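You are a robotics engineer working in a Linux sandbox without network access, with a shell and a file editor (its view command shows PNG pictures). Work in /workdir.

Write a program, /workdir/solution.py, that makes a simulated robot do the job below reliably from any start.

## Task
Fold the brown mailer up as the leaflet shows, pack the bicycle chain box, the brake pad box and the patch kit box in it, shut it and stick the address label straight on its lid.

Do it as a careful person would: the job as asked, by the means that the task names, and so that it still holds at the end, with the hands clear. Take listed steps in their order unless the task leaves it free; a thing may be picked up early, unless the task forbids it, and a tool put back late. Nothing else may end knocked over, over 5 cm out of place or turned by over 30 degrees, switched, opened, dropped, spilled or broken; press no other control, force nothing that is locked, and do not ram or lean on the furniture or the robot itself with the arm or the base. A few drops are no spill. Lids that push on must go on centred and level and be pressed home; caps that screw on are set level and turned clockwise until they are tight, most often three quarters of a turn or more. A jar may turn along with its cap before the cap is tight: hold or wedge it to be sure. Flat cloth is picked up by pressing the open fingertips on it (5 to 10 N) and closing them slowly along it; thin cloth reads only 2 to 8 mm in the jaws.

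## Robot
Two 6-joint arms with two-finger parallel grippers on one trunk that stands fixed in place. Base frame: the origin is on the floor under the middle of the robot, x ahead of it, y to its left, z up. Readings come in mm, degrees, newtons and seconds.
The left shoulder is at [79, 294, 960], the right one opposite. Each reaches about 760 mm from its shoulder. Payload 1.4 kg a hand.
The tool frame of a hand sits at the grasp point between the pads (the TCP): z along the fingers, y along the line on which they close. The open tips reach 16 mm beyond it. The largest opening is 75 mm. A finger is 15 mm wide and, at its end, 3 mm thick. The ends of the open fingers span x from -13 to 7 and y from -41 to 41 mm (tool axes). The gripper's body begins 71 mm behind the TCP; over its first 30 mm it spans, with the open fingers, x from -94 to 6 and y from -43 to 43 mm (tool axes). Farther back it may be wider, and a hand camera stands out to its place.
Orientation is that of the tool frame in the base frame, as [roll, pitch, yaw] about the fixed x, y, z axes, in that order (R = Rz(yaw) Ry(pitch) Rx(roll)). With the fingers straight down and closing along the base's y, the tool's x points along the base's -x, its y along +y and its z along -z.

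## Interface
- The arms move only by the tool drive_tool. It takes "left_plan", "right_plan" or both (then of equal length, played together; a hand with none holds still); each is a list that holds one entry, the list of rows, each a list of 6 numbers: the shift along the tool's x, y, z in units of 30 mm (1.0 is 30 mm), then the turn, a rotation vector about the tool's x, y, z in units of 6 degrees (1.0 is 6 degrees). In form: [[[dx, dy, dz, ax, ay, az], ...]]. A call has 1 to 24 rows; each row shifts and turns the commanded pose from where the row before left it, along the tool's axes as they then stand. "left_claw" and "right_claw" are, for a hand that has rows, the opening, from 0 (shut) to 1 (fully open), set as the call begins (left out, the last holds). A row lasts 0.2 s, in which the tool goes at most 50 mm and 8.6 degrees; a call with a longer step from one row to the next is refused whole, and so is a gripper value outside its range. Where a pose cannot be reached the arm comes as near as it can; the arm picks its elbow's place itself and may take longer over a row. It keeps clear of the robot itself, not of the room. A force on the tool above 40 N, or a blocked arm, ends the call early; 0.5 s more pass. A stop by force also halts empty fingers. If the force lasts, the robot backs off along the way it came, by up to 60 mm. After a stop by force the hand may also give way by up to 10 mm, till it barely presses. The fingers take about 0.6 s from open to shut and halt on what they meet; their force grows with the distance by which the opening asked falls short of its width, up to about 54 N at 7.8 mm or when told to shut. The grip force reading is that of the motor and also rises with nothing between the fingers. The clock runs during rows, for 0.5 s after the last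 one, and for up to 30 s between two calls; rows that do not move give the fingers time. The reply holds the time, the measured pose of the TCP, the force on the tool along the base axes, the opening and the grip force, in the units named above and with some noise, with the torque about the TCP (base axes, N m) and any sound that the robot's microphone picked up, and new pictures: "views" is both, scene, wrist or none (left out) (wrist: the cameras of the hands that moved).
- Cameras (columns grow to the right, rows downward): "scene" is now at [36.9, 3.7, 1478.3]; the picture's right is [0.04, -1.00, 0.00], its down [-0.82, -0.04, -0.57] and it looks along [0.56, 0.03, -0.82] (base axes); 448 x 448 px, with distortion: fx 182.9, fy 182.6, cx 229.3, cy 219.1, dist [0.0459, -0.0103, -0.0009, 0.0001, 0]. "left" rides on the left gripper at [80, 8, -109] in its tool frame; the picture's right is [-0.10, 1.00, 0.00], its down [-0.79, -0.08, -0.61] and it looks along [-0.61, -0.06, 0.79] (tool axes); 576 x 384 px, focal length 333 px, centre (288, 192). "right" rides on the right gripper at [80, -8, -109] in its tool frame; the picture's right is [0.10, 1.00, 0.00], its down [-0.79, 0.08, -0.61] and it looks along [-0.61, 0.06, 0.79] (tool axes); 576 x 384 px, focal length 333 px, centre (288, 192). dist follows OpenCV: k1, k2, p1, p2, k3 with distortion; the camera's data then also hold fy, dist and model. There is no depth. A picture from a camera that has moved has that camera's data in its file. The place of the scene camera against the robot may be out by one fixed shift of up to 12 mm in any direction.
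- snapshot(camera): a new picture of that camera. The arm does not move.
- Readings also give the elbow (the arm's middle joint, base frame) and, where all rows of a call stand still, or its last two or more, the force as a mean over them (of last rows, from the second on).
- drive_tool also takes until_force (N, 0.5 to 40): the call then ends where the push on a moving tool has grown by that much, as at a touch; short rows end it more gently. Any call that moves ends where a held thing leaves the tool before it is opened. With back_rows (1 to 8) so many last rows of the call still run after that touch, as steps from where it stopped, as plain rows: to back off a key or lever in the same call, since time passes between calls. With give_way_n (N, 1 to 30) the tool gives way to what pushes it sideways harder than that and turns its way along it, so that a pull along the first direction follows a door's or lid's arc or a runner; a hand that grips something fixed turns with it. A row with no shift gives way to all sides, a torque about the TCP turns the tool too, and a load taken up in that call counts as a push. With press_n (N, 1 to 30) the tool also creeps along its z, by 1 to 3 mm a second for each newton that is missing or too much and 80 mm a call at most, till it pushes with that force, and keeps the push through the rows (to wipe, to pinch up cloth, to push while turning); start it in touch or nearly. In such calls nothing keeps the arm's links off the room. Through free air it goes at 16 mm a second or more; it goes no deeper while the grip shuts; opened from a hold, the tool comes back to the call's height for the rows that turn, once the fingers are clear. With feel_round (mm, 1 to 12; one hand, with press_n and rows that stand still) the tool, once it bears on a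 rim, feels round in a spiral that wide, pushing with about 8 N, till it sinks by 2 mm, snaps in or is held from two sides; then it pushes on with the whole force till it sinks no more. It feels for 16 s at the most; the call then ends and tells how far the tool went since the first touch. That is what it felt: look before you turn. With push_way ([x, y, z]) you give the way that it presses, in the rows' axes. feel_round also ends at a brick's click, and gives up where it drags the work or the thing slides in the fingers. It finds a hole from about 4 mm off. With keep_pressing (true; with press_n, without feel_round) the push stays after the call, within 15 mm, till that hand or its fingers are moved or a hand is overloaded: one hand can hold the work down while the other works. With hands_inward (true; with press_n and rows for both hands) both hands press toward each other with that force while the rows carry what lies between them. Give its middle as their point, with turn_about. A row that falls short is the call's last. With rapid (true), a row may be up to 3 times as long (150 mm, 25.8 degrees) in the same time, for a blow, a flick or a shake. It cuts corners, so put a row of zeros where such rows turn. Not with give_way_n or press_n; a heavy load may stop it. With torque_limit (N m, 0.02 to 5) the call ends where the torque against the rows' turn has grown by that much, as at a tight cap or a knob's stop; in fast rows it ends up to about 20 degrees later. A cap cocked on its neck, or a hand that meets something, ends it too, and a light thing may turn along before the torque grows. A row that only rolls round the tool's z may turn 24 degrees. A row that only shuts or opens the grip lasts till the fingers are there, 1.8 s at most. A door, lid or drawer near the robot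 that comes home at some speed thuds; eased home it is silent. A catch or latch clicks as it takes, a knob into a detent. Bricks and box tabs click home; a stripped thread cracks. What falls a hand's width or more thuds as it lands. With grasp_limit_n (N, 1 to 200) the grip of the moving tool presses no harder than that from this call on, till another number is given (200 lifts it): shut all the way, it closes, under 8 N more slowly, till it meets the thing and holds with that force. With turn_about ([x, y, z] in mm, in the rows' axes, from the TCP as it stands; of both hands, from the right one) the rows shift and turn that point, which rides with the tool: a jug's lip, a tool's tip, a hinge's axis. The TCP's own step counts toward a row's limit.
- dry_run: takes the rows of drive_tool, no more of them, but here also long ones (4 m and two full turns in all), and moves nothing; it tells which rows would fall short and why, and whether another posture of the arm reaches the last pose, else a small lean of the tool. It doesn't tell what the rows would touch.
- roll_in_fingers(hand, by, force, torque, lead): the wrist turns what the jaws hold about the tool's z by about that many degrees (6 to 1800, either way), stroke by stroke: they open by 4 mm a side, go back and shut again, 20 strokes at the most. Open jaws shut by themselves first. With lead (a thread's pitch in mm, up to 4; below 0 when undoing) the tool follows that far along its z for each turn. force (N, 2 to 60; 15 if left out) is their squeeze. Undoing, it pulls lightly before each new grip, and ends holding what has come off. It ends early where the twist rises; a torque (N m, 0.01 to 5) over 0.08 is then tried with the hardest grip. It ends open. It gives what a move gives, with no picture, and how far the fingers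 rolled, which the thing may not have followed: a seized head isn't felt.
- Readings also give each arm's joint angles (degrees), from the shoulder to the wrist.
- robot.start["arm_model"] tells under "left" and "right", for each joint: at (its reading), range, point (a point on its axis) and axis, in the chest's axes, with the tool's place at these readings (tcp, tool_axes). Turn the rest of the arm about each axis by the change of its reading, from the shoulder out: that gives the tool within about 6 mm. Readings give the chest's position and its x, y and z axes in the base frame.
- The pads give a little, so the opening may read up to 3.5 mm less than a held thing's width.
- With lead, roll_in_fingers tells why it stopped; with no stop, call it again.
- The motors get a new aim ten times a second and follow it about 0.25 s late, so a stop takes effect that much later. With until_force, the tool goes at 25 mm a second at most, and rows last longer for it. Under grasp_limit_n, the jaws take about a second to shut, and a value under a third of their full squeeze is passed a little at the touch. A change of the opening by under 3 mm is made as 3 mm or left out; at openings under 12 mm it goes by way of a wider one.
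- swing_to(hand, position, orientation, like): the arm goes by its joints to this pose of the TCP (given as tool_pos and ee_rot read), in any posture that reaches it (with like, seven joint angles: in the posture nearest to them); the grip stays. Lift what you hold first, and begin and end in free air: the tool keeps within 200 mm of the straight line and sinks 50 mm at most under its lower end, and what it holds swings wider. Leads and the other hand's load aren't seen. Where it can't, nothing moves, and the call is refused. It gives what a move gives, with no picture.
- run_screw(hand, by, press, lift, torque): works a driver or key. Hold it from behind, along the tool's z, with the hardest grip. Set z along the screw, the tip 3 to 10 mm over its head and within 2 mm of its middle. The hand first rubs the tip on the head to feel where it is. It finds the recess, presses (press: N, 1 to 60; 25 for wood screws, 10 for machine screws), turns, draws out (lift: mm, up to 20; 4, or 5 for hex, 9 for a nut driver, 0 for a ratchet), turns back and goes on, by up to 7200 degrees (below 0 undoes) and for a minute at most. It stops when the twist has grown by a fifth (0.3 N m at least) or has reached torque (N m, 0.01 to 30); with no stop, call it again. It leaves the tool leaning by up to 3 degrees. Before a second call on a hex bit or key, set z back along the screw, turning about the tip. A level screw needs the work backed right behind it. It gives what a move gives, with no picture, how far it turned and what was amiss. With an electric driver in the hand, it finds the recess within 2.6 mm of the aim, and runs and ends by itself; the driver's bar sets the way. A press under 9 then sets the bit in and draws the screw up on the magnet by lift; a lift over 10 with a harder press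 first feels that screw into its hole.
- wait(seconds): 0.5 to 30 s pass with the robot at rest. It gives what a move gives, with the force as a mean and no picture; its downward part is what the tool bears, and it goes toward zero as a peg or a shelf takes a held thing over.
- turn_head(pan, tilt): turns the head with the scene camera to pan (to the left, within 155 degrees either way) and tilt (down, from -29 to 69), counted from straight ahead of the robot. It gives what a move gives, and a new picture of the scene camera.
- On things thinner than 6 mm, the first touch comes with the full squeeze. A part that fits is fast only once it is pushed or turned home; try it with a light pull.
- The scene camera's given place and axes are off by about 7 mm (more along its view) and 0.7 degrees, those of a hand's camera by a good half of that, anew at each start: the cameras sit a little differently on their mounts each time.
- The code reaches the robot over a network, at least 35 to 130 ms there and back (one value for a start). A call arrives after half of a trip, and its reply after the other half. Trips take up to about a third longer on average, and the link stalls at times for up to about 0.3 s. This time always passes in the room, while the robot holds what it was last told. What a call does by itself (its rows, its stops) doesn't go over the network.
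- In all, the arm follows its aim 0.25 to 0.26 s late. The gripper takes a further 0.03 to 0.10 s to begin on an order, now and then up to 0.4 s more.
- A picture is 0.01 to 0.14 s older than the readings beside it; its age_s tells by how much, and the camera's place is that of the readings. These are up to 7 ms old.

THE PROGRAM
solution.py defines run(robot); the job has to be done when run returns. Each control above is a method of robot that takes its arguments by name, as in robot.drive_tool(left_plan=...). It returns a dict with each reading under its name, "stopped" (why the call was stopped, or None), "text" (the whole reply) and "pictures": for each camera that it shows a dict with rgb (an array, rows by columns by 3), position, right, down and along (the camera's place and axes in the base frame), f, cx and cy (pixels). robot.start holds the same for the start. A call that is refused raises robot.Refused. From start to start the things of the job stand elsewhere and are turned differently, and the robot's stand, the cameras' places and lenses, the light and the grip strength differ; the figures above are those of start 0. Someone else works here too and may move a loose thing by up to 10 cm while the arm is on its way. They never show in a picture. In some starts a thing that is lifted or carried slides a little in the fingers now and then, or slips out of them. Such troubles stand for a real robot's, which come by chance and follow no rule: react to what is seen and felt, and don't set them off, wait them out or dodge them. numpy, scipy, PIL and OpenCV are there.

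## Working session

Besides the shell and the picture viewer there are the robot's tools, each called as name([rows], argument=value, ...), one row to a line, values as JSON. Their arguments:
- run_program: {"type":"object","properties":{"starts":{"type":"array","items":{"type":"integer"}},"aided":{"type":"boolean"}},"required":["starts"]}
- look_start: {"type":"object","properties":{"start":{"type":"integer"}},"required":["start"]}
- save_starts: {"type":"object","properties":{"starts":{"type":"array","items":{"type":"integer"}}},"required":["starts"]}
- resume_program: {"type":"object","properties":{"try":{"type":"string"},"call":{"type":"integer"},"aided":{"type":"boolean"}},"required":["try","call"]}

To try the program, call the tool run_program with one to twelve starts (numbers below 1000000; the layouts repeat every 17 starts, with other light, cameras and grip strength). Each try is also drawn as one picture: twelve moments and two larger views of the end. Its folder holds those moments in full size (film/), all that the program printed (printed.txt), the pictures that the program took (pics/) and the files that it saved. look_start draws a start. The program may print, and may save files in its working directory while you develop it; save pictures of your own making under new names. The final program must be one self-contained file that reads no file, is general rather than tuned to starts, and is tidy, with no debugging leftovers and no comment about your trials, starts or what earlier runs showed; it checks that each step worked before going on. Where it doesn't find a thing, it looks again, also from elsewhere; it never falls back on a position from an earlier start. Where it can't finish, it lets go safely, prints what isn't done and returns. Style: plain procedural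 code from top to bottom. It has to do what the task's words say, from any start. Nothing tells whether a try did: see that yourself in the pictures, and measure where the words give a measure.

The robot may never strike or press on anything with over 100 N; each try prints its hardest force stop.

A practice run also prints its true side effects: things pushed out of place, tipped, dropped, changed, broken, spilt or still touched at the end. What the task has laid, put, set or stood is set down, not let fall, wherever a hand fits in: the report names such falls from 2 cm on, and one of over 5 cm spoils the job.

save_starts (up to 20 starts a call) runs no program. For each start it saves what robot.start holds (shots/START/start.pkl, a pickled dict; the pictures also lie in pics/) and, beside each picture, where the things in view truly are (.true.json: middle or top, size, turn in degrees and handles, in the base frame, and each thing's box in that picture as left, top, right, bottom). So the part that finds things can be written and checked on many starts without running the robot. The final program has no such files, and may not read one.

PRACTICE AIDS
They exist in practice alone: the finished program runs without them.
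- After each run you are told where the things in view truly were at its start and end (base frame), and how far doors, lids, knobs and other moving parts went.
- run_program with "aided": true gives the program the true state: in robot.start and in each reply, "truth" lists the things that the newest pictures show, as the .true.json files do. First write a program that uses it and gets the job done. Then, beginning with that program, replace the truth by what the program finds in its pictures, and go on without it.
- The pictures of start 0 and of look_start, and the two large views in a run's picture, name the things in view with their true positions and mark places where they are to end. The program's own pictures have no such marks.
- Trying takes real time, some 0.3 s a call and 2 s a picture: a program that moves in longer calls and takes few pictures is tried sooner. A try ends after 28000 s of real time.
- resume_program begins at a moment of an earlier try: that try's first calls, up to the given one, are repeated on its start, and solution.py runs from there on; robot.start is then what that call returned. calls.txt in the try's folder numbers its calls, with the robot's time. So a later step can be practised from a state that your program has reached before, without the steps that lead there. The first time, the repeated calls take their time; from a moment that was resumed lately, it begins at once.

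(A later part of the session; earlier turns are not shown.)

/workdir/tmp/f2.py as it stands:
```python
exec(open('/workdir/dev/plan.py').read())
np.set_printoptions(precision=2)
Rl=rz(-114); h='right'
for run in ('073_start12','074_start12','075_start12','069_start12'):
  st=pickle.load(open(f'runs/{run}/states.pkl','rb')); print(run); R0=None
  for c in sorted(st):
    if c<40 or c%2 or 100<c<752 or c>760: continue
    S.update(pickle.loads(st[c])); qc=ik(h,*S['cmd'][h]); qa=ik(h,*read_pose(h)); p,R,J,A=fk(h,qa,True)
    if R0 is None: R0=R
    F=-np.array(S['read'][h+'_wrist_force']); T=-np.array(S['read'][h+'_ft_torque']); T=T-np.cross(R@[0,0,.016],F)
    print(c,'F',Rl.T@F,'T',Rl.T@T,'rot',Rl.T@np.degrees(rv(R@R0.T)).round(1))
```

```bash
cd /workdir && ls && wc -l final/* && cat mk.sh && cat dev/f2.py && cat dev/f3.py
```

```text
__pycache__
build.sh
dev
dry_all.sh
final
last.sh
mk.sh
o.sh
outs.sh
pics
runs
seg.sh
shots
solution.py
start0
tmp
   107 final/a_geometry.py
   203 final/b_vision.py
   187 final/c_motion.py
   180 final/d_looking.py
   167 final/e_walls.py
   144 final/f_sides.py
   119 final/g_boxes.py
    59 final/h_lid.py
    78 final/i_label.py
    76 final/j_main.py
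  1320 total
cd /workdir; cat final/[a-z]_*.py "$@" dev/hooks.py > solution.py; python3 -m py_compile solution.py
def main(robot):
    D['strict']=0; D['tries']=4; job(robot)
def main(robot):
    global SHUTTING
    D['strict']=0; D['tries']=4; import os; print(os.getcwd(),file=D['out'])
    if int(abs(robot.start['right_tool_pos'][0])*10)%3==0:
        real=shut_lid; full=SHUTTING
        def spoiled():
            global SHUTTING
            SHUTTING=((38,60,9,38),(48,60,12,36),(60,60,18,30)); LOG('SABOTAGE')
            try: real()
            finally: SHUTTING=full
        once('shut_lid',spoiled)
    job(robot)
```

```bash
cd /workdir && sh mk.sh dev/f3.py && wc solution.py && cat dev/hooks.py && cat final/j_main.py
```

```text
  1415  13402 112275 solution.py
import pickle, traceback, time, sys
np.set_printoptions(precision=1, suppress=True, linewidth=250)
D = dict(out=None, known={}, truth={}, calls=0, states={}, shots=[], base=0)
KEY = {'front': 'fw', 'back': 'bw', 'lid': 'l', 'tuck': 'tf'}
for _h in HANDS: KEY.update({_h+' '+n: _h[0]+k for n, k in (('front ear', 'fe'), ('back ear', 'be'), ('wing', 'lw'), ('outer', 'ow'), ('top', 'wt'), ('inner', 'iw'))})
def fmt(v):
    if isinstance(v, (float, np.floating)): return '%.2f' % v if abs(v) < 1 else '%.1f' % v
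    if isinstance(v, list): return '['+' '.join(map(fmt, v))+']'
    return ' '.join(str(v).split())
def true_place(name='brown mailer'):
    t = D['truth'].get(name); return None if t is None else np.array([*t['centre'][:2], t['yaw']])
def true_angles(): return ' '.join('%s%s%d' % (k, '=' if k in D['fresh'] else '~', round(D['known'][k])) for k in KEY.values() if abs(D['known'].get(k, 0)) > 3)
def LOG(tag, *a):
    extra = ''
    if tag == 'route' and a[2] > 5 or tag in ('mount', 'things'): return
    if tag == 'errors': a = (a[0], a[1][:6], a[2][:6])
    if tag == 'route': a = (a[0], [int(i) for i in a[1]], a[2])
    if tag in ('look', 'sight', 'found') and D['known']:
        off = {k: S['angles'][n]-D['known'][k] for n, k in KEY.items() if k in D['fresh']}; e = S['place']-true_place(); e[2] = wrap(e[2])
        extra = 'at %s err %s %s' % (S['place'].round(), e, ' '.join('%s%+d' % (k, v) for k, v in off.items() if abs(v) > 4))+(' | '+true_angles() if tag == 'look' else '')
        if S['angles']['floor'] > 1: extra += ' tilt %.0f' % S['angles']['floor']
    elif tag == 'look' : extra = 'at %s ' % S['place'].round()+' '.join('%s=%d' % (k, S['angles'][n]) for n, k in KEY.items() if abs(S['angles'][n]) > 3)
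    if tag == 'look at' and D['known'] and a[1] is not None:
        t = true_place('address label' if a[0] == 'label' else a[0])
        if t is not None: e = a[1]-t; e[2] = wrap(e[2], 180); extra = 'err %s' % e
    if tag.startswith('@'):
        hand = a[0]; a = (hand[0], got(hand, *[x for x in a[1:2] if isinstance(x, np.ndarray)]).round(), (-np.array(S['read'][hand+'_wrist_force'])@axes_for(hand)).round(), 'w%.0f' % width_of(hand))+tuple(x for x in a[1:] if not isinstance(x, np.ndarray))
        if D['known'] and not tag.startswith('@@'):
            old = dict(D['known']); S['robot'].snapshot(camera=hand); t = D['truth']['brown mailer']
            extra = ' '.join('%s=%d' % (k, round(v)) for k, v in D['known'].items() if abs(v-old.get(k, 0)) > 1.5)+' B%s t%d' % ((true_place()-S['place']+D.get('gauge', 0)).round().astype(int), t['tilt'])
    if tag == 'look' and D['known']: D['gauge'] = S['place']-true_place()
    print(D['base']+D['calls'], tag, *map(fmt, a), extra, file=D['out'], flush=True)
    if D.get('strict'):
        if tag == 'TROUBLE' or tag == 'STEP' and a[0] == D.get('step') and a[0][:4] not in ('movi', 'pack'): raise KeyError('strict')
        if tag == 'STEP': D['step'] = a[0]
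class Recorder:
    def __init__(s, robot): s.r = robot; s.start = robot.start; s.Refused = robot.Refused
    def __getattr__(s, n):
        def g(**k):
            D['states'][D['base']+D['calls']] = keep = pickle.dumps({k: v for k, v in S.items() if k != 'robot'})
            r = getattr(s.r, n)(**k); D['calls'] += 1; T = r.get('truth')
            if n == 'dry_run': return r
            if n == 'snapshot':
                if T:
                    now = {''.join(w[0] for w in t['name'].split()[2:]): t['now'] for t in T if 'now' in t and t['name'].startswith('brown')}
                    D['fresh'] = set(now) | D.get('fresh', set()); D['known'].update(now); D['truth'].update({t['name']: t for t in T})
                pic = dict(r['pictures'][k['camera']]); pic['rgb'] = cv2.imencode('.webp', pic['rgb'], [cv2.IMWRITE_WEBP_QUALITY, 101])[1]
                D['shots'].append(dict(call=D['base']+D['calls'], camera=k['camera'], pic=pic, known=dict(D['known']), truth=T, by=[f.name for f in traceback.extract_stack()[-5:-1]]))
            else:
                if not {'travel', 'park'} & {f.name for f in traceback.extract_stack()}: D['fresh'] = set()
                for l in r['text'].split('\n'):
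                    if any(w in l for w in ('short', 'click', 'thud', 'topped', 'sound')): print(D['base']+D['calls'], '!!', l[-90:], file=D['out'], flush=True)
            return r
        return g
def again(robot, run, call):
    S.update(pickle.loads(pickle.load(open('/workdir/runs/%s/states.pkl' % run, 'rb'))[call])); S['robot'] = robot; D['base'] = call; S.setdefault('casts', {k: [] for k in PARTS})
    if 'time' in robot.start: S['read'] = robot.start
job = globals().get('run')
def run(robot):
    D['out'] = open('out.txt', 'w'); t0 = time.time(); c0 = time.process_time()
    try: globals().get('main', job)(Recorder(robot))
    except Exception: print('CRASH', [(f.name, f.lineno) for f in traceback.extract_tb(sys.exc_info()[2])[-5:]], repr(sys.exc_info()[1])[:200], file=D['out'])
    finally:
        D['states'][D['base']+D['calls']] = pickle.dumps({k: v for k, v in S.items() if k != 'robot'})
        print('END calls', D['calls'], 'sim', S['read']['time'], 'real %d cpu %d' % (time.time()-t0, time.process_time()-c0), file=D['out'], flush=True)
        pickle.dump(D['states'], open('states.pkl', 'wb')); pickle.dump(D['shots'], open('shots.pkl', 'wb'))
def resume(robot, points):
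    best = None
    for run, call in points:
        st = pickle.loads(pickle.load(open('/workdir/runs/%s/states.pkl' % run, 'rb'))[call]); d = norm(np.array(st['read']['right_tool_pos'])-robot.start['right_tool_pos'])+norm(np.array(st['read']['left_tool_pos'])-robot.start['left_tool_pos'])+abs(st['read']['time']-robot.start['time']) if 'right_tool_pos' in robot.start else abs(st['read']['time']-robot.start.get('time', 0))
        if best is None or d < best[0]: best = (d, run, call)
    again(robot, *best[1:]); print('RESUMED', best, file=D['out'], flush=True)
def once(name, first):
    real = globals()[name]
    def patched(*a): globals()[name] = real; return first(*a)
    globals()[name] = patched
def TAB(tag, hand, cams=None):
    fresh = set()
    for c in cams or (hand,):
        D['fresh'] = set(); S['robot'].snapshot(camera=c); fresh |= D['fresh']
    k = D['known']; h = hand[0]; ow, wt, iw = [k.get(h+n, 0) for n in ('ow', 'wt', 'iw')]
    x = 88.4+55.2*cos(ow)+6.7*cos(ow+wt)+56.05*cos(ow+wt+iw); z = 55.2*sin(ow)+6.7*sin(ow+wt)+56.05*sin(ow+wt+iw)
    print(D['base']+D['calls'], tag, got(hand).round(), (-np.array(S['read'][hand+'_wrist_force'])@axes_for(hand)).round(), 'w%.1f g%.0f' % (width_of(hand), S['read'][hand+'_gripper_force']), '%.1f %.1f %.1f tab %.2f %.2f' % (ow, wt, iw, x, z), ' '.join('%s=%.1f' % (n, k[n]) for n in ('fw', 'bw') if n in fresh), '' if {h+'ow', h+'wt', h+'iw'} <= fresh else 'stale', 'CLICK' if S['clicks'] > D.get('clicks', 0) else '', file=D['out'], flush=True)
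#: The job
def choose_stages():
    """Chooses the places at which the mailer is worked on, within both arms' reach and clear of what stands round it."""
    blocks = fixed_blocks()[1:]; place = S['place']
    def lying(place): return min(18, distance_to(blocks, [*place[:2], TABLE]+EDGE_POINT@rot_z(place[2]).T))
    def working(place):
        S['place'] = place; poses = [(hand, pose) for hand in HANDS for pose in (forking(hand, 215, 14, 47, 40), behind_ear(hand, 'back', 80, -24, 55), behind_ear(hand, 'back', 80, 60, 36))]
        return min(16, *[distance_to(blocks, *beads(hand, pose, 40)) for hand, pose in poses])
    flat = max(np.array([(372, y, -90.) for y in (42, 50, 58)]), key=lying); work = max(np.array([(410, y, -91.) for y in (76, 86, 66, 96, 56, 46, 36)]), key=working)
    S['stages'] = {'flat': flat, 'stood': np.array([385, 50, -67.]), 'over': np.array([412, 70, -68.]), 'work': work}; S['place'] = place; LOG('stages', flat, work)
    S['open mailer'] = [block(work, (186, 108, 58)), block(work, (290, 110, 220), offset=90)]
def next_step():
    """The first thing that is still to do, as its description, a function and its arguments; None when all is done."""
    angles = S['angles']; unlocked = [hand for hand in HANDS[::-1] if hand not in S['locked']]
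    for name in in_the_way() if unlocked else []: return 'moving the '+name+' aside', clear_away, name
    if blank(): return 'raising the front and back walls', raise_walls
    if len(unlocked) == 2 and all(len(open_ears(hand)) == 2 for hand in HANDS):
        if angles['back'] < 68: return 'folding the back wall', fold_back
        if angles['front'] < 70: return 'folding the front wall', fold_front
    for hand in unlocked:
        if open_ears(hand): return 'folding the '+hand+' ears', fold_ears, hand
    for hand in unlocked: return 'folding the '+hand+' side wall', fold_side, hand
    for name in BOXES:
        if name not in S['packed']: return 'packing the '+name, pack, name
    if angles['lid'] < 30:
        for hand in HANDS[::-1]:
            if angles[hand+' wing'] < 80: return 'folding the '+hand+' wing', fold_wing, hand
        if angles['tuck'] < 35: return 'bending the tuck flap', bend_tuck
    if angles['lid'] < 80: return 'shutting the lid', shut_lid
    if not S['labelled']: return 'sticking the label on', stick_label
def let_go():
    """Frees both hands from whatever they touch, the one that holds the mailer down last, and moves them out of the way."""
    for hand in sorted(HANDS, key=lambda hand: hand in S['held']):
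        if norm(pose_of(hand)[0]-PARK[hand][0]) > 30 and tip_of(hand)[2] < TABLE+200:
            if hand in S['carried'] and holds(hand, S['carried'][hand]): put_away(hand)
            open_hand(hand, min(75, width_of(hand)+14*(width_of(hand) > 1))); away = backed(aim_of(hand), 50)
            if reach(hand, away) > 0: go(hand, away, step=12)
        S['load'][hand] = np.zeros((0, 3)); S['carried'].pop(hand, None)
    S['held'].clear(); park(*HANDS)
def recover():
    """Lets go and measures the mailer anew."""
    for attempts_left in (2, 1, 0):
        try:
            let_go(); look()
            return
        except Exception as trouble:
            LOG('TROUBLE', 'recovering', trouble); require(attempts_left, str(trouble))
def prepare():
    park(*HANDS)
    for attempts_left, tilt in ((2, 58), (1, 52), (0, 62)):
        S['read'] = S['robot'].turn_head(pan=0, tilt=tilt); find_mailer()
        if calibrate(): break
        require(attempts_left, 'the cameras could not be calibrated on the blank'); forget_errors()
    find_things([*BOXES, 'label']); look_at('right', 'label'); park('right'); choose_stages()
def work(last=None):
    tries = {}
    while step := next_step():
        what, action, *arguments = step; tries[what] = tries.get(what, 0)+1; LOG('STEP', what)
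        if last and what.startswith(last): return
        require(tries[what] <= D.get('tries', 6)+3*what.startswith(('moving', 'packing')), what+' did not succeed')
        try: action(*arguments)
        except Exception as trouble:
            print('Trouble while '+what+':', trouble); LOG('TROUBLE', trouble); recover()
def unfinished():
    left = ['the mailer is not folded up']*(len(S['locked']) < 2)+['the '+name+' is not packed' for name in BOXES if name not in S['packed']]
    return left+['the lid is not shut']*int(S['angles']['lid'] < 80)+['the label is not on the lid']*(not S['labelled'])+['the label is not straight']*int(S['askew'] > 5)
def run(robot):
    begin(robot)
    try:
        prepare(); work()
    except Exception as trouble:
        print('Stopping:', trouble); LOG('GAVE UP', trouble)
    try: let_go()
    except Exception as trouble:
        print('The hands could not be moved clear:', trouble)
    print('Not done: '+'; '.join(unfinished()) if unfinished() else 'The mailer is packed, shut and labelled.')
```

run_program(starts=[300,301,302,305,307,309,310,312,314,315,316,325], aided=true)

```text
start 300: the program ran to its end; ended at 1648 s after 1083 calls; force stops 0; side effects: none; picture: runs/102_start300/film.png
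truly, at the start (base frame, mm): brown mailer middle [390.0, 61.0, 751.0], turned -80.0 degrees; bicycle chain box middle [605.0, 243.0, 760.0], turned 168.0 degrees; brown mailer inside top [394.0, 62.0, 753.0], turned -80.0 degrees; brake pad box middle [434.0, 372.0, 759.0], turned 129.0 degrees; patch kit box middle [333.0, -180.0, 760.0], turned 99.0 degrees; address label middle [600.0, -177.0, 826.0], turned -57.0 degrees; brown mailer left wall top middle [364.0, 206.0, 751.0], turned to -0.0 degrees (shut 90.0, open 0.0); brown mailer left outer wall middle [370.0, 176.0, 751.0], turned to -0.0 degrees (shut 90.0, open 0.0); brown mailer left inner wall middle [359.0, 235.0, 751.0], turned to -0.0 degrees (shut 90.0, open 0.0); brown mailer left front ear middle [298.0, 153.0, 751.0], turned to -0.0 degrees (shut 90.0, open 0.0); brown mailer left back ear middle [445.0, 179.0, 751.0], turned to 0.0 degrees (shut 90.0, open 0.0); brown mailer front wall middle [315.0, 48.0, 751.0], turned to 0.0 degrees (shut 90.0, open 0.0); brown mailer back wall middle [466.0, 75.0, 751.0], turned to -0.0 degrees (shut 90.0, open 0.0); brown mailer left lid wing middle [522.0, 184.0, 751.0], turned to 0.0 degrees (shut 90.0, open 0.0); brown mailer lid middle [539.0, 88.0, 751.0], turned to -0.0 degrees (shut 90.0, open 0.0); brown mailer right front ear middle [335.0, -56.0, 751.0], turned to -0.0 degrees (shut 90.0, open 0.0)
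truly, at the end (base frame, mm): brown mailer middle [423.0, 80.0, 751.0], turned -84.0 degrees; brake pad box middle [429.0, 110.0, 782.0], turned -175.0 degrees; patch kit box middle [429.0, 51.0, 783.0], turned -178.0 degrees; address label middle [600.0, -177.0, 826.0], turned -57.0 degrees; brown mailer left lid wing middle [413.0, 155.0, 819.0], turned to 93.2 degrees (shut 90.0, open 0.0); brown mailer left wall top middle [414.0, 164.0, 806.0], turned to 94.1 degrees (shut 90.0, open 0.0); brown mailer tuck flap middle [373.0, 74.0, 857.0], turned to 51.7 degrees (shut 90.0, open 0.0); brown mailer left outer wall middle [413.0, 168.0, 779.0], turned to 89.5 degrees (shut 90.0, open 0.0); brown mailer left inner wall middle [414.0, 161.0, 779.0], turned to 85.2 degrees (shut 90.0, open 0.0); brown mailer lid middle [433.0, 81.0, 835.0], turned to 52.2 degrees (shut 90.0, open 0.0); brown mailer front wall middle [375.0, 74.0, 779.0], turned to 90.6 degrees (shut 90.0, open 0.0); brown mailer back wall middle [471.0, 85.0, 779.0], turned to 90.8 degrees (shut 90.0, open 0.0); brown mailer right lid wing middle [429.0, 5.0, 819.0], turned to 95.6 degrees (shut 90.0, open 0.0); brown mailer right wall top middle [432.0, -5.0, 807.0], turned to 86.0 degrees (shut 90.0, open 0.0); brown mailer right outer wall middle [432.0, -8.0, 779.0], turned to 89.5 degrees (shut 90.0, open 0.0)
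truly, parts that move: brown mailer left wall top turns from 90 (shut) to 0 (open) degrees: -0 at the start, -0 to 99.1 on the way, 94.1 at the end; brown mailer left outer wall turns from 90 (shut) to 0 (open) degrees: -0 at the start, -0.3 to 90.4 on the way, 89.5 at the end; brown mailer left inner wall turns from 90 (shut) to 0 (open) degrees: -0 at the start, -0 to 105.8 on the way, 85.2 at the end; brown mailer left front ear turns from 90 (shut) to 0 (open) degrees: -0 at the start, -29.5 to 137.8 on the way, 89.4 at the end; brown mailer left back ear turns from 90 (shut) to 0 (open) degrees: 0 at the start, -18 to 142.7 on the way, 89.4 at the end; brown mailer front wall turns from 90 (shut) to 0 (open) degrees: 0 at the start, -4.4 to 149 on the way, 90.6 at the end; brown mailer back wall turns from 90 (shut) to 0 (open) degrees: -0 at the start, -0 to 142.8 on the way, 90.8 at the end; brown mailer left lid wing turns from 90 (shut) to 0 (open) degrees: 0 at the start, -5.1 to 164.8 on the way, 93.2 at the end
Stopping: shutting the lid did not succeed
Not done: the lid is not shut; the label is not on the lid

start 301: the program ran to its end; ended at 1565 s after 1006 calls; force stops 1, the hardest at 45 N; side effects: none; picture: runs/102_start301/film.png
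truly, at the start (base frame, mm): brown mailer middle [404.0, 88.0, 751.0], turned -74.0 degrees; bicycle chain box middle [394.0, 456.0, 760.0], turned -21.0 degrees; brown mailer inside top [408.0, 89.0, 753.0], turned -74.0 degrees; brake pad box middle [646.0, 288.0, 759.0], turned -110.0 degrees; patch kit box middle [405.0, -228.0, 760.0], turned 27.0 degrees; address label middle [615.0, -127.0, 826.0], turned -114.0 degrees; brown mailer right front ear middle [361.0, -35.0, 751.0], turned to -0.0 degrees (shut 90.0, open 0.0); brown mailer front wall middle [331.0, 67.0, 751.0], turned to 0.0 degrees (shut 90.0, open 0.0); brown mailer left front ear middle [302.0, 169.0, 751.0], turned to -0.0 degrees (shut 90.0, open 0.0); brown mailer left outer wall middle [372.0, 199.0, 751.0], turned to -0.0 degrees (shut 90.0, open 0.0); brown mailer left wall top middle [363.0, 229.0, 751.0], turned to -0.0 degrees (shut 90.0, open 0.0); brown mailer right outer wall middle [436.0, -24.0, 751.0], turned to -0.0 degrees (shut 90.0, open 0.0); brown mailer left inner wall middle [355.0, 258.0, 751.0], turned to -0.0 degrees (shut 90.0, open 0.0); brown mailer right wall top middle [445.0, -53.0, 751.0], turned to -0.0 degrees (shut 90.0, open 0.0); brown mailer right inner wall middle [453.0, -82.0, 751.0], turned to -0.0 degrees (shut 90.0, open 0.0); brown mailer left back ear middle [447.0, 211.0, 751.0], turned to 0.0 degrees (shut 90.0, open 0.0)
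truly, at the end (base frame, mm): address label middle [412.0, 63.0, 806.0], turned -92.0 degrees; brown mailer left wall top middle [409.0, 171.0, 806.0], turned to 94.1 degrees (shut 90.0, open 0.0); brown mailer left outer wall middle [409.0, 174.0, 779.0], turned to 89.5 degrees (shut 90.0, open 0.0); brown mailer left inner wall middle [408.0, 167.0, 779.0], turned to 85.2 degrees (shut 90.0, open 0.0); brown mailer front wall middle [356.0, 88.0, 779.0], turned to 89.1 degrees (shut 90.0, open 0.0); brown mailer tuck flap middle [359.0, 88.0, 778.0], turned to 88.0 degrees (shut 90.0, open 0.0); brown mailer lid middle [405.0, 86.0, 804.0], turned to 91.5 degrees (shut 90.0, open 0.0); brown mailer back wall middle [453.0, 84.0, 779.0], turned to 91.3 degrees (shut 90.0, open 0.0); brown mailer right wall top middle [402.0, 0.0, 807.0], turned to 85.8 degrees (shut 90.0, open 0.0); brown mailer right outer wall middle [402.0, -3.0, 779.0], turned to 89.5 degrees (shut 90.0, open 0.0); brown mailer right inner wall middle [402.0, 4.0, 780.0], turned to 93.4 degrees (shut 90.0, open 0.0)
truly, parts that move: brown mailer right front ear turns from 90 (shut) to 0 (open) degrees: -0 at the start, -28.7 to 137.5 on the way, 89.4 at the end; brown mailer front wall turns from 90 (shut) to 0 (open) degrees: 0 at the start, -0.1 to 148.8 on the way, 89.1 at the end; brown mailer left front ear turns from 90 (shut) to 0 (open) degrees: -0 at the start, -28.7 to 139.2 on the way, 89.4 at the end; brown mailer left outer wall turns from 90 (shut) to 0 (open) degrees: -0 at the start, -0 to 90.5 on the way, 89.5 at the end; brown mailer left wall top turns from 90 (shut) to 0 (open) degrees: -0 at the start, -0 to 94.9 on the way, 94.1 at the end; brown mailer right outer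 wall turns from 90 (shut) to 0 (open) degrees: -0 at the start, -0 to 90.5 on the way, 89.5 at the end; brown mailer left inner wall turns from 90 (shut) to 0 (open) degrees: -0 at the start, -0 to 108.2 on the way, 85.2 at the end; brown mailer right wall top turns from 90 (shut) to 0 (open) degrees: -0 at the start, -0 to 99.3 on the way, 85.8 at the end
Trouble while packing the brake pad box: the arm was stopped: stopped in row 18 (left hand): the force on the tool passed its limit at 45 N (the readings are from after the stop); the commanded pose is now the measured one
The mailer is packed, shut and labelled.

start 302: the program ran to its end; ended at 1631 s after 985 calls; force stops 0; side effects: post label is still touched; spares mailer left dust is still touched; spares mailer left side is still touched; picture: runs/102_start302/film.png
truly, at the start (base frame, mm): brown mailer middle [439.0, 161.0, 751.0], turned -124.0 degrees; bicycle chain box middle [384.0, 372.0, 760.0], turned -35.0 degrees; brown mailer inside top [443.0, 159.0, 753.0], turned -124.0 degrees; brake pad box middle [538.0, 500.0, 759.0], turned 80.0 degrees; patch kit box middle [389.0, -115.0, 760.0], turned 11.0 degrees; address label middle [532.0, -206.0, 826.0], turned -56.0 degrees; brown mailer right inner wall middle [341.0, 15.0, 751.0], turned to -0.0 degrees (shut 90.0, open 0.0); brown mailer right wall top middle [358.0, 39.0, 751.0], turned to -0.0 degrees (shut 90.0, open 0.0); brown mailer right outer wall middle [375.0, 65.0, 751.0], turned to -0.0 degrees (shut 90.0, open 0.0); brown mailer right front ear middle [318.0, 115.0, 751.0], turned to -0.0 degrees (shut 90.0, open 0.0); brown mailer right back ear middle [443.0, 32.0, 751.0], turned to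 0.0 degrees (shut 90.0, open 0.0); brown mailer front wall middle [376.0, 204.0, 751.0], turned to 0.0 degrees (shut 90.0, open 0.0); brown mailer left front ear middle [436.0, 291.0, 751.0], turned to -0.0 degrees (shut 90.0, open 0.0); brown mailer right lid wing middle [512.0, -3.0, 751.0], turned to 0.0 degrees (shut 90.0, open 0.0); brown mailer left outer wall middle [504.0, 258.0, 751.0], turned to -0.0 degrees (shut 90.0, open 0.0); brown mailer back wall middle [503.0, 119.0, 751.0], turned to -0.0 degrees (shut 90.0, open 0.0)
truly, at the end (base frame, mm): brown mailer inside top [267.0, -276.0, 780.0], turned 2.0 degrees; address label middle [238.0, -295.0, 924.0], turned -151.0 degrees; brown mailer lid middle [234.0, -313.0, 880.0], turned to -2.2 degrees (shut 90.0, open 0.0); brown mailer tuck flap middle [224.0, -368.0, 914.0], turned to 46.0 degrees (shut 90.0, open 0.0); brown mailer back wall middle [250.0, -262.0, 827.0], turned to 89.6 degrees (shut 90.0, open 0.0); brown mailer right wall top middle [337.0, -314.0, 841.0], turned to 84.9 degrees (shut 90.0, open 0.0); brown mailer right outer wall middle [346.0, -295.0, 823.0], turned to 89.5 degrees (shut 90.0, open 0.0); brown mailer left outer wall middle [179.0, -300.0, 767.0], turned to 90.4 degrees (shut 90.0, open 0.0); label feeder middle [576.0, -177.0, 787.0], turned -56.0 degrees
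truly, parts that move: brown mailer right inner wall turns from 90 (shut) to 0 (open) degrees: -0 at the start, -0.1 to 103.1 on the way, 94.3 at the end; brown mailer right wall top turns from 90 (shut) to 0 (open) degrees: -0 at the start, -0.1 to 98.8 on the way, 84.9 at the end; brown mailer right outer wall turns from 90 (shut) to 0 (open) degrees: -0 at the start, -0 to 91 on the way, 89.5 at the end; brown mailer right front ear turns from 90 (shut) to 0 (open) degrees: -0 at the start, -28.7 to 138.2 on the way, 89.4 at the end; brown mailer right back ear turns from 90 (shut) to 0 (open) degrees: 0 at the start, -4.6 to 147.4 on the way, 89.4 at the end; brown mailer front wall turns from 90 (shut) to 0 (open) degrees: 0 at the start, 0 to 148.8 on the way, 89.9 at the end; brown mailer left front ear turns from 90 (shut) to 0 (open) degrees: -0 at the start, -28.7 to 138.1 on the way, 89.4 at the end; brown mailer right lid wing turns from 90 (shut) to 0 (open) degrees: 0 at the start, 0 to 166.7 on the way, 96.8 at the end
Trouble while shutting the lid: the mailer is not where it was seen
Trouble while sticking the label on: the mailer is not where it was seen
Stopping: an arm fell short of its pose
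Not done: the label is not on the lid

start 305: the program ran to its end; ended at 1741 s after 1129 calls; force stops 1, the hardest at 40 N; side effects: none; picture: runs/102_start305/film.png
truly, at the start (base frame, mm): brown mailer middle [437.0, 65.0, 751.0], turned -80.0 degrees; bicycle chain box middle [420.0, 349.0, 760.0], turned 0.0 degrees; brown mailer inside top [441.0, 66.0, 753.0], turned -80.0 degrees; brake pad box middle [551.0, 368.0, 759.0], turned -85.0 degrees; patch kit box middle [367.0, -165.0, 760.0], turned -62.0 degrees; address label middle [537.0, -157.0, 826.0], turned -111.0 degrees; shaker hood middle [511.0, 740.0, 1065.0], turned to -0.0 degrees (shut 0.0, open 100.0); brown mailer left inner wall middle [407.0, 239.0, 751.0], turned to -0.0 degrees (shut 90.0, open 0.0); shaker carriage middle [540.0, 740.0, 971.0], slid to 0.0 (shut -12.0, open 12.0); brown mailer left wall top middle [412.0, 210.0, 751.0], turned to -0.0 degrees (shut 90.0, open 0.0); brown mailer right inner wall middle [466.0, -109.0, 751.0], turned to -0.0 degrees (shut 90.0, open 0.0); brown mailer left front ear middle [345.0, 157.0, 751.0], turned to -0.0 degrees (shut 90.0, open 0.0); label feeder middle [586.0, -176.0, 787.0], turned -111.0 degrees; brown mailer left outer wall middle [418.0, 179.0, 751.0], turned to -0.0 degrees (shut 90.0, open 0.0); brown mailer right front ear middle [380.0, -52.0, 751.0], turned to -0.0 degrees (shut 90.0, open 0.0); brown mailer right wall top middle [461.0, -80.0, 751.0], turned to -0.0 degrees (shut 90.0, open 0.0)
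truly, at the end (base frame, mm): brown mailer middle [440.0, 183.0, 751.0], turned -74.0 degrees; bicycle chain box middle [452.0, 180.0, 763.0], turned -79.0 degrees; brake pad box middle [422.0, 198.0, 781.0], turned -164.0 degrees; patch kit box middle [453.0, 158.0, 783.0], turned 7.0 degrees; address label middle [537.0, -157.0, 826.0], turned -111.0 degrees; brown mailer tuck flap middle [395.0, 170.0, 854.0], turned to 65.3 degrees (shut 90.0, open 0.0); brown mailer left lid wing middle [418.0, 256.0, 821.0], turned to 92.7 degrees (shut 90.0, open 0.0); brown mailer left wall top middle [416.0, 265.0, 806.0], turned to 94.3 degrees (shut 90.0, open 0.0); brown mailer left outer wall middle [415.0, 268.0, 779.0], turned to 89.5 degrees (shut 90.0, open 0.0); brown mailer left inner wall middle [417.0, 261.0, 779.0], turned to 84.9 degrees (shut 90.0, open 0.0); brown mailer front wall middle [393.0, 169.0, 779.0], turned to 89.4 degrees (shut 90.0, open 0.0); brown mailer lid middle [451.0, 186.0, 836.0], turned to 51.4 degrees (shut 90.0, open 0.0); brown mailer back wall middle [487.0, 197.0, 779.0], turned to 90.2 degrees (shut 90.0, open 0.0); brown mailer right wall top middle [464.0, 101.0, 806.0], turned to 94.1 degrees (shut 90.0, open 0.0); brown mailer right outer wall middle [465.0, 98.0, 779.0], turned to 89.5 degrees (shut 90.0, open 0.0); label feeder middle [586.0, -176.0, 787.0], turned -111.0 degrees
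truly, parts that move: shaker hood turns from 0 (shut) to 100 (open) degrees: -0 at the start, -0 to -0 on the way, -0 at the end; brown mailer left inner wall turns from 90 (shut) to 0 (open) degrees: -0 at the start, -0 to 107 on the way, 84.9 at the end; shaker carriage slides from -12 (shut) to 12 (open) mm: 0 at the start, 0 to 0 on the way, 0 at the end; brown mailer left wall top turns from 90 (shut) to 0 (open) degrees: -0 at the start, -0 to 98.7 on the way, 94.3 at the end; brown mailer right inner wall turns from 90 (shut) to 0 (open) degrees: -0 at the start, -0 to 105.9 on the way, 85.1 at the end; brown mailer left front ear turns from 90 (shut) to 0 (open) degrees: -0 at the start, -28 to 137.3 on the way, 89.4 at the end; brown mailer left outer wall turns from 90 (shut) to 0 (open) degrees: -0 at the start, -0 to 90.4 on the way, 89.5 at the end; brown mailer right front ear turns from 90 (shut) to 0 (open) degrees: -0 at the start, -28 to 136.9 on the way, 89.4 at the end
Trouble while packing the brake pad box: the brake pad box is not where it was seen
Trouble while folding the right wing: an arm fell short of its pose
Trouble while shutting the lid: something is in the way of the right arm
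Trouble while shutting the lid: the mailer is not where it was seen
Stopping: shutting the lid did not succeed
Not done: the lid is not shut; the label is not on the lid

start 307: the program ran to its end; ended at 1608 s after 1057 calls; force stops 0; side effects: post label is still touched; picture: runs/102_start307/film.png
truly, at the start (base frame, mm): brown mailer middle [370.0, -9.0, 751.0], turned -98.0 degrees; bicycle chain box middle [367.0, 281.0, 760.0], turned -141.0 degrees; brown mailer inside top [374.0, -10.0, 753.0], turned -98.0 degrees; brake pad box middle [512.0, 241.0, 759.0], turned -166.0 degrees; patch kit box middle [328.0, -309.0, 760.0], turned 170.0 degrees; address label middle [419.0, -367.0, 826.0], turned -91.0 degrees; brown mailer left front ear middle [311.0, 106.0, 751.0], turned to -0.0 degrees (shut 90.0, open 0.0); brown mailer left outer wall middle [386.0, 105.0, 751.0], turned to -0.0 degrees (shut 90.0, open 0.0); brown mailer left wall top middle [391.0, 136.0, 751.0], turned to -0.0 degrees (shut 90.0, open 0.0); brown mailer left inner wall middle [395.0, 166.0, 751.0], turned to -0.0 degrees (shut 90.0, open 0.0); brown mailer front wall middle [294.0, 1.0, 751.0], turned to 0.0 degrees (shut 90.0, open 0.0); brown mailer left back ear middle [459.0, 85.0, 751.0], turned to 0.0 degrees (shut 90.0, open 0.0); brown mailer right front ear middle [281.0, -104.0, 751.0], turned to -0.0 degrees (shut 90.0, open 0.0); brown mailer right wall top middle [349.0, -155.0, 751.0], turned to -0.0 degrees (shut 90.0, open 0.0); brown mailer right outer wall middle [353.0, -124.0, 751.0], turned to -0.0 degrees (shut 90.0, open 0.0); brown mailer right inner wall middle [345.0, -185.0, 751.0], turned to -0.0 degrees (shut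 90.0, open 0.0)
truly, at the end (base frame, mm): brown mailer middle [409.0, 80.0, 751.0], turned -94.0 degrees; address label middle [355.0, 88.0, 844.0], turned -103.0 degrees; brown mailer front wall middle [360.0, 84.0, 779.0], turned to 89.3 degrees (shut 90.0, open 0.0); brown mailer tuck flap middle [363.0, 83.0, 779.0], turned to 88.5 degrees (shut 90.0, open 0.0); brown mailer lid middle [409.0, 80.0, 805.0], turned to 91.1 degrees (shut 90.0, open 0.0); brown mailer left wall top middle [414.0, 165.0, 806.0], turned to 94.6 degrees (shut 90.0, open 0.0); brown mailer left lid wing middle [415.0, 156.0, 785.0], turned to 93.0 degrees (shut 90.0, open 0.0); brown mailer right wall top middle [403.0, -5.0, 807.0], turned to 85.8 degrees (shut 90.0, open 0.0); brown mailer left inner wall middle [414.0, 162.0, 779.0], turned to 84.7 degrees (shut 90.0, open 0.0); brown mailer left outer wall middle [414.0, 169.0, 779.0], turned to 89.5 degrees (shut 90.0, open 0.0); brown mailer right inner wall middle [404.0, -1.0, 780.0], turned to 93.4 degrees (shut 90.0, open 0.0); brown mailer right outer wall middle [403.0, -8.0, 779.0], turned to 89.5 degrees (shut 90.0, open 0.0); brown mailer back wall middle [457.0, 77.0, 779.0], turned to 91.1 degrees (shut 90.0, open 0.0); shaker hood middle [461.0, 640.0, 1065.0], turned to -0.0 degrees (shut 0.0, open 100.0); shaker carriage middle [490.0, 640.0, 971.0], slid to 0.0 (shut -12.0, open 12.0); mailer leaflet middle [772.0, 34.0, 883.0], turned -84.0 degrees
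truly, parts that move: brown mailer left front ear turns from 90 (shut) to 0 (open) degrees: -0 at the start, -27.2 to 137.6 on the way, 89.4 at the end; brown mailer left outer wall turns from 90 (shut) to 0 (open) degrees: -0 at the start, -0 to 90.4 on the way, 89.5 at the end; brown mailer left wall top turns from 90 (shut) to 0 (open) degrees: -0 at the start, -0 to 99 on the way, 94.6 at the end; brown mailer left inner wall turns from 90 (shut) to 0 (open) degrees: -0 at the start, -0 to 106.7 on the way, 84.7 at the end; brown mailer front wall turns from 90 (shut) to 0 (open) degrees: 0 at the start, -4.2 to 147.9 on the way, 89.3 at the end; brown mailer left back ear turns from 90 (shut) to 0 (open) degrees: 0 at the start, -17.7 to 142.5 on the way, 89.4 at the end; brown mailer right front ear turns from 90 (shut) to 0 (open) degrees: -0 at the start, -27.2 to 139.9 on the way, 89.4 at the end; brown mailer right wall top turns from 90 (shut) to 0 (open) degrees: -0 at the start, -0 to 99.2 on the way, 85.8 at the end
Trouble while moving the bicycle chain box aside: the bicycle chain box is not where it was seen
Trouble while sticking the label on: the label is not between the fingers
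Stopping: an arm fell short of its pose
The hands could not be moved clear: an arm fell short of its pose
Not done: the label is not on the lid

start 309: the program ran to its end; ended at 1946 s after 1195 calls; force stops 1, the hardest at 40 N; side effects: post label is still touched; picture: runs/102_start309/film.png
truly, at the start (base frame, mm): brown mailer middle [450.0, 140.0, 751.0], turned -102.0 degrees; bicycle chain box middle [445.0, 431.0, 760.0], turned 139.0 degrees; brown mailer inside top [454.0, 139.0, 753.0], turned -102.0 degrees; brake pad box middle [559.0, 384.0, 759.0], turned -171.0 degrees; patch kit box middle [432.0, -236.0, 760.0], turned 15.0 degrees; address label middle [669.0, -158.0, 826.0], turned -82.0 degrees; paint shaker start button middle [483.0, 720.0, 910.0], slid to -0.0 (shut 0.0, open 3.0); brown mailer left front ear middle [399.0, 260.0, 751.0], turned to -0.0 degrees (shut 90.0, open 0.0); brown mailer left inner wall middle [487.0, 313.0, 751.0], turned to -0.0 degrees (shut 90.0, open 0.0); brown mailer left wall top middle [481.0, 284.0, 751.0], turned to -0.0 degrees (shut 90.0, open 0.0); brown mailer left outer wall middle [474.0, 254.0, 751.0], turned to -0.0 degrees (shut 90.0, open 0.0); shaker hood middle [561.0, 790.0, 1065.0], turned to -0.0 degrees (shut 0.0, open 100.0); brown mailer right inner wall middle [413.0, -33.0, 751.0], turned to -0.0 degrees (shut 90.0, open 0.0)
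truly, at the end (base frame, mm): address label middle [237.0, -292.0, 932.0], turned -150.0 degrees; brown mailer left front ear middle [394.0, 162.0, 778.0], turned to 89.4 degrees (shut 90.0, open 0.0); brown mailer left wall top middle [422.0, 158.0, 806.0], turned to 94.5 degrees (shut 90.0, open 0.0); brown mailer left outer wall middle [422.0, 161.0, 779.0], turned to 89.5 degrees (shut 90.0, open 0.0); brown mailer left inner wall middle [421.0, 154.0, 779.0], turned to 84.8 degrees (shut 90.0, open 0.0); brown mailer left lid wing middle [421.0, 147.0, 785.0], turned to 96.0 degrees (shut 90.0, open 0.0); brown mailer front wall middle [361.0, 80.0, 779.0], turned to 89.2 degrees (shut 90.0, open 0.0); brown mailer tuck flap middle [364.0, 80.0, 778.0], turned to 88.2 degrees (shut 90.0, open 0.0); brown mailer lid middle [410.0, 73.0, 804.0], turned to 91.4 degrees (shut 90.0, open 0.0); brown mailer right wall top middle [397.0, -11.0, 807.0], turned to 85.3 degrees (shut 90.0, open 0.0); brown mailer back wall middle [457.0, 66.0, 779.0], turned to 91.2 degrees (shut 90.0, open 0.0); brown mailer right outer wall middle [397.0, -14.0, 779.0], turned to 89.5 degrees (shut 90.0, open 0.0); brown mailer right inner wall middle [398.0, -7.0, 780.0], turned to 94.0 degrees (shut 90.0, open 0.0)
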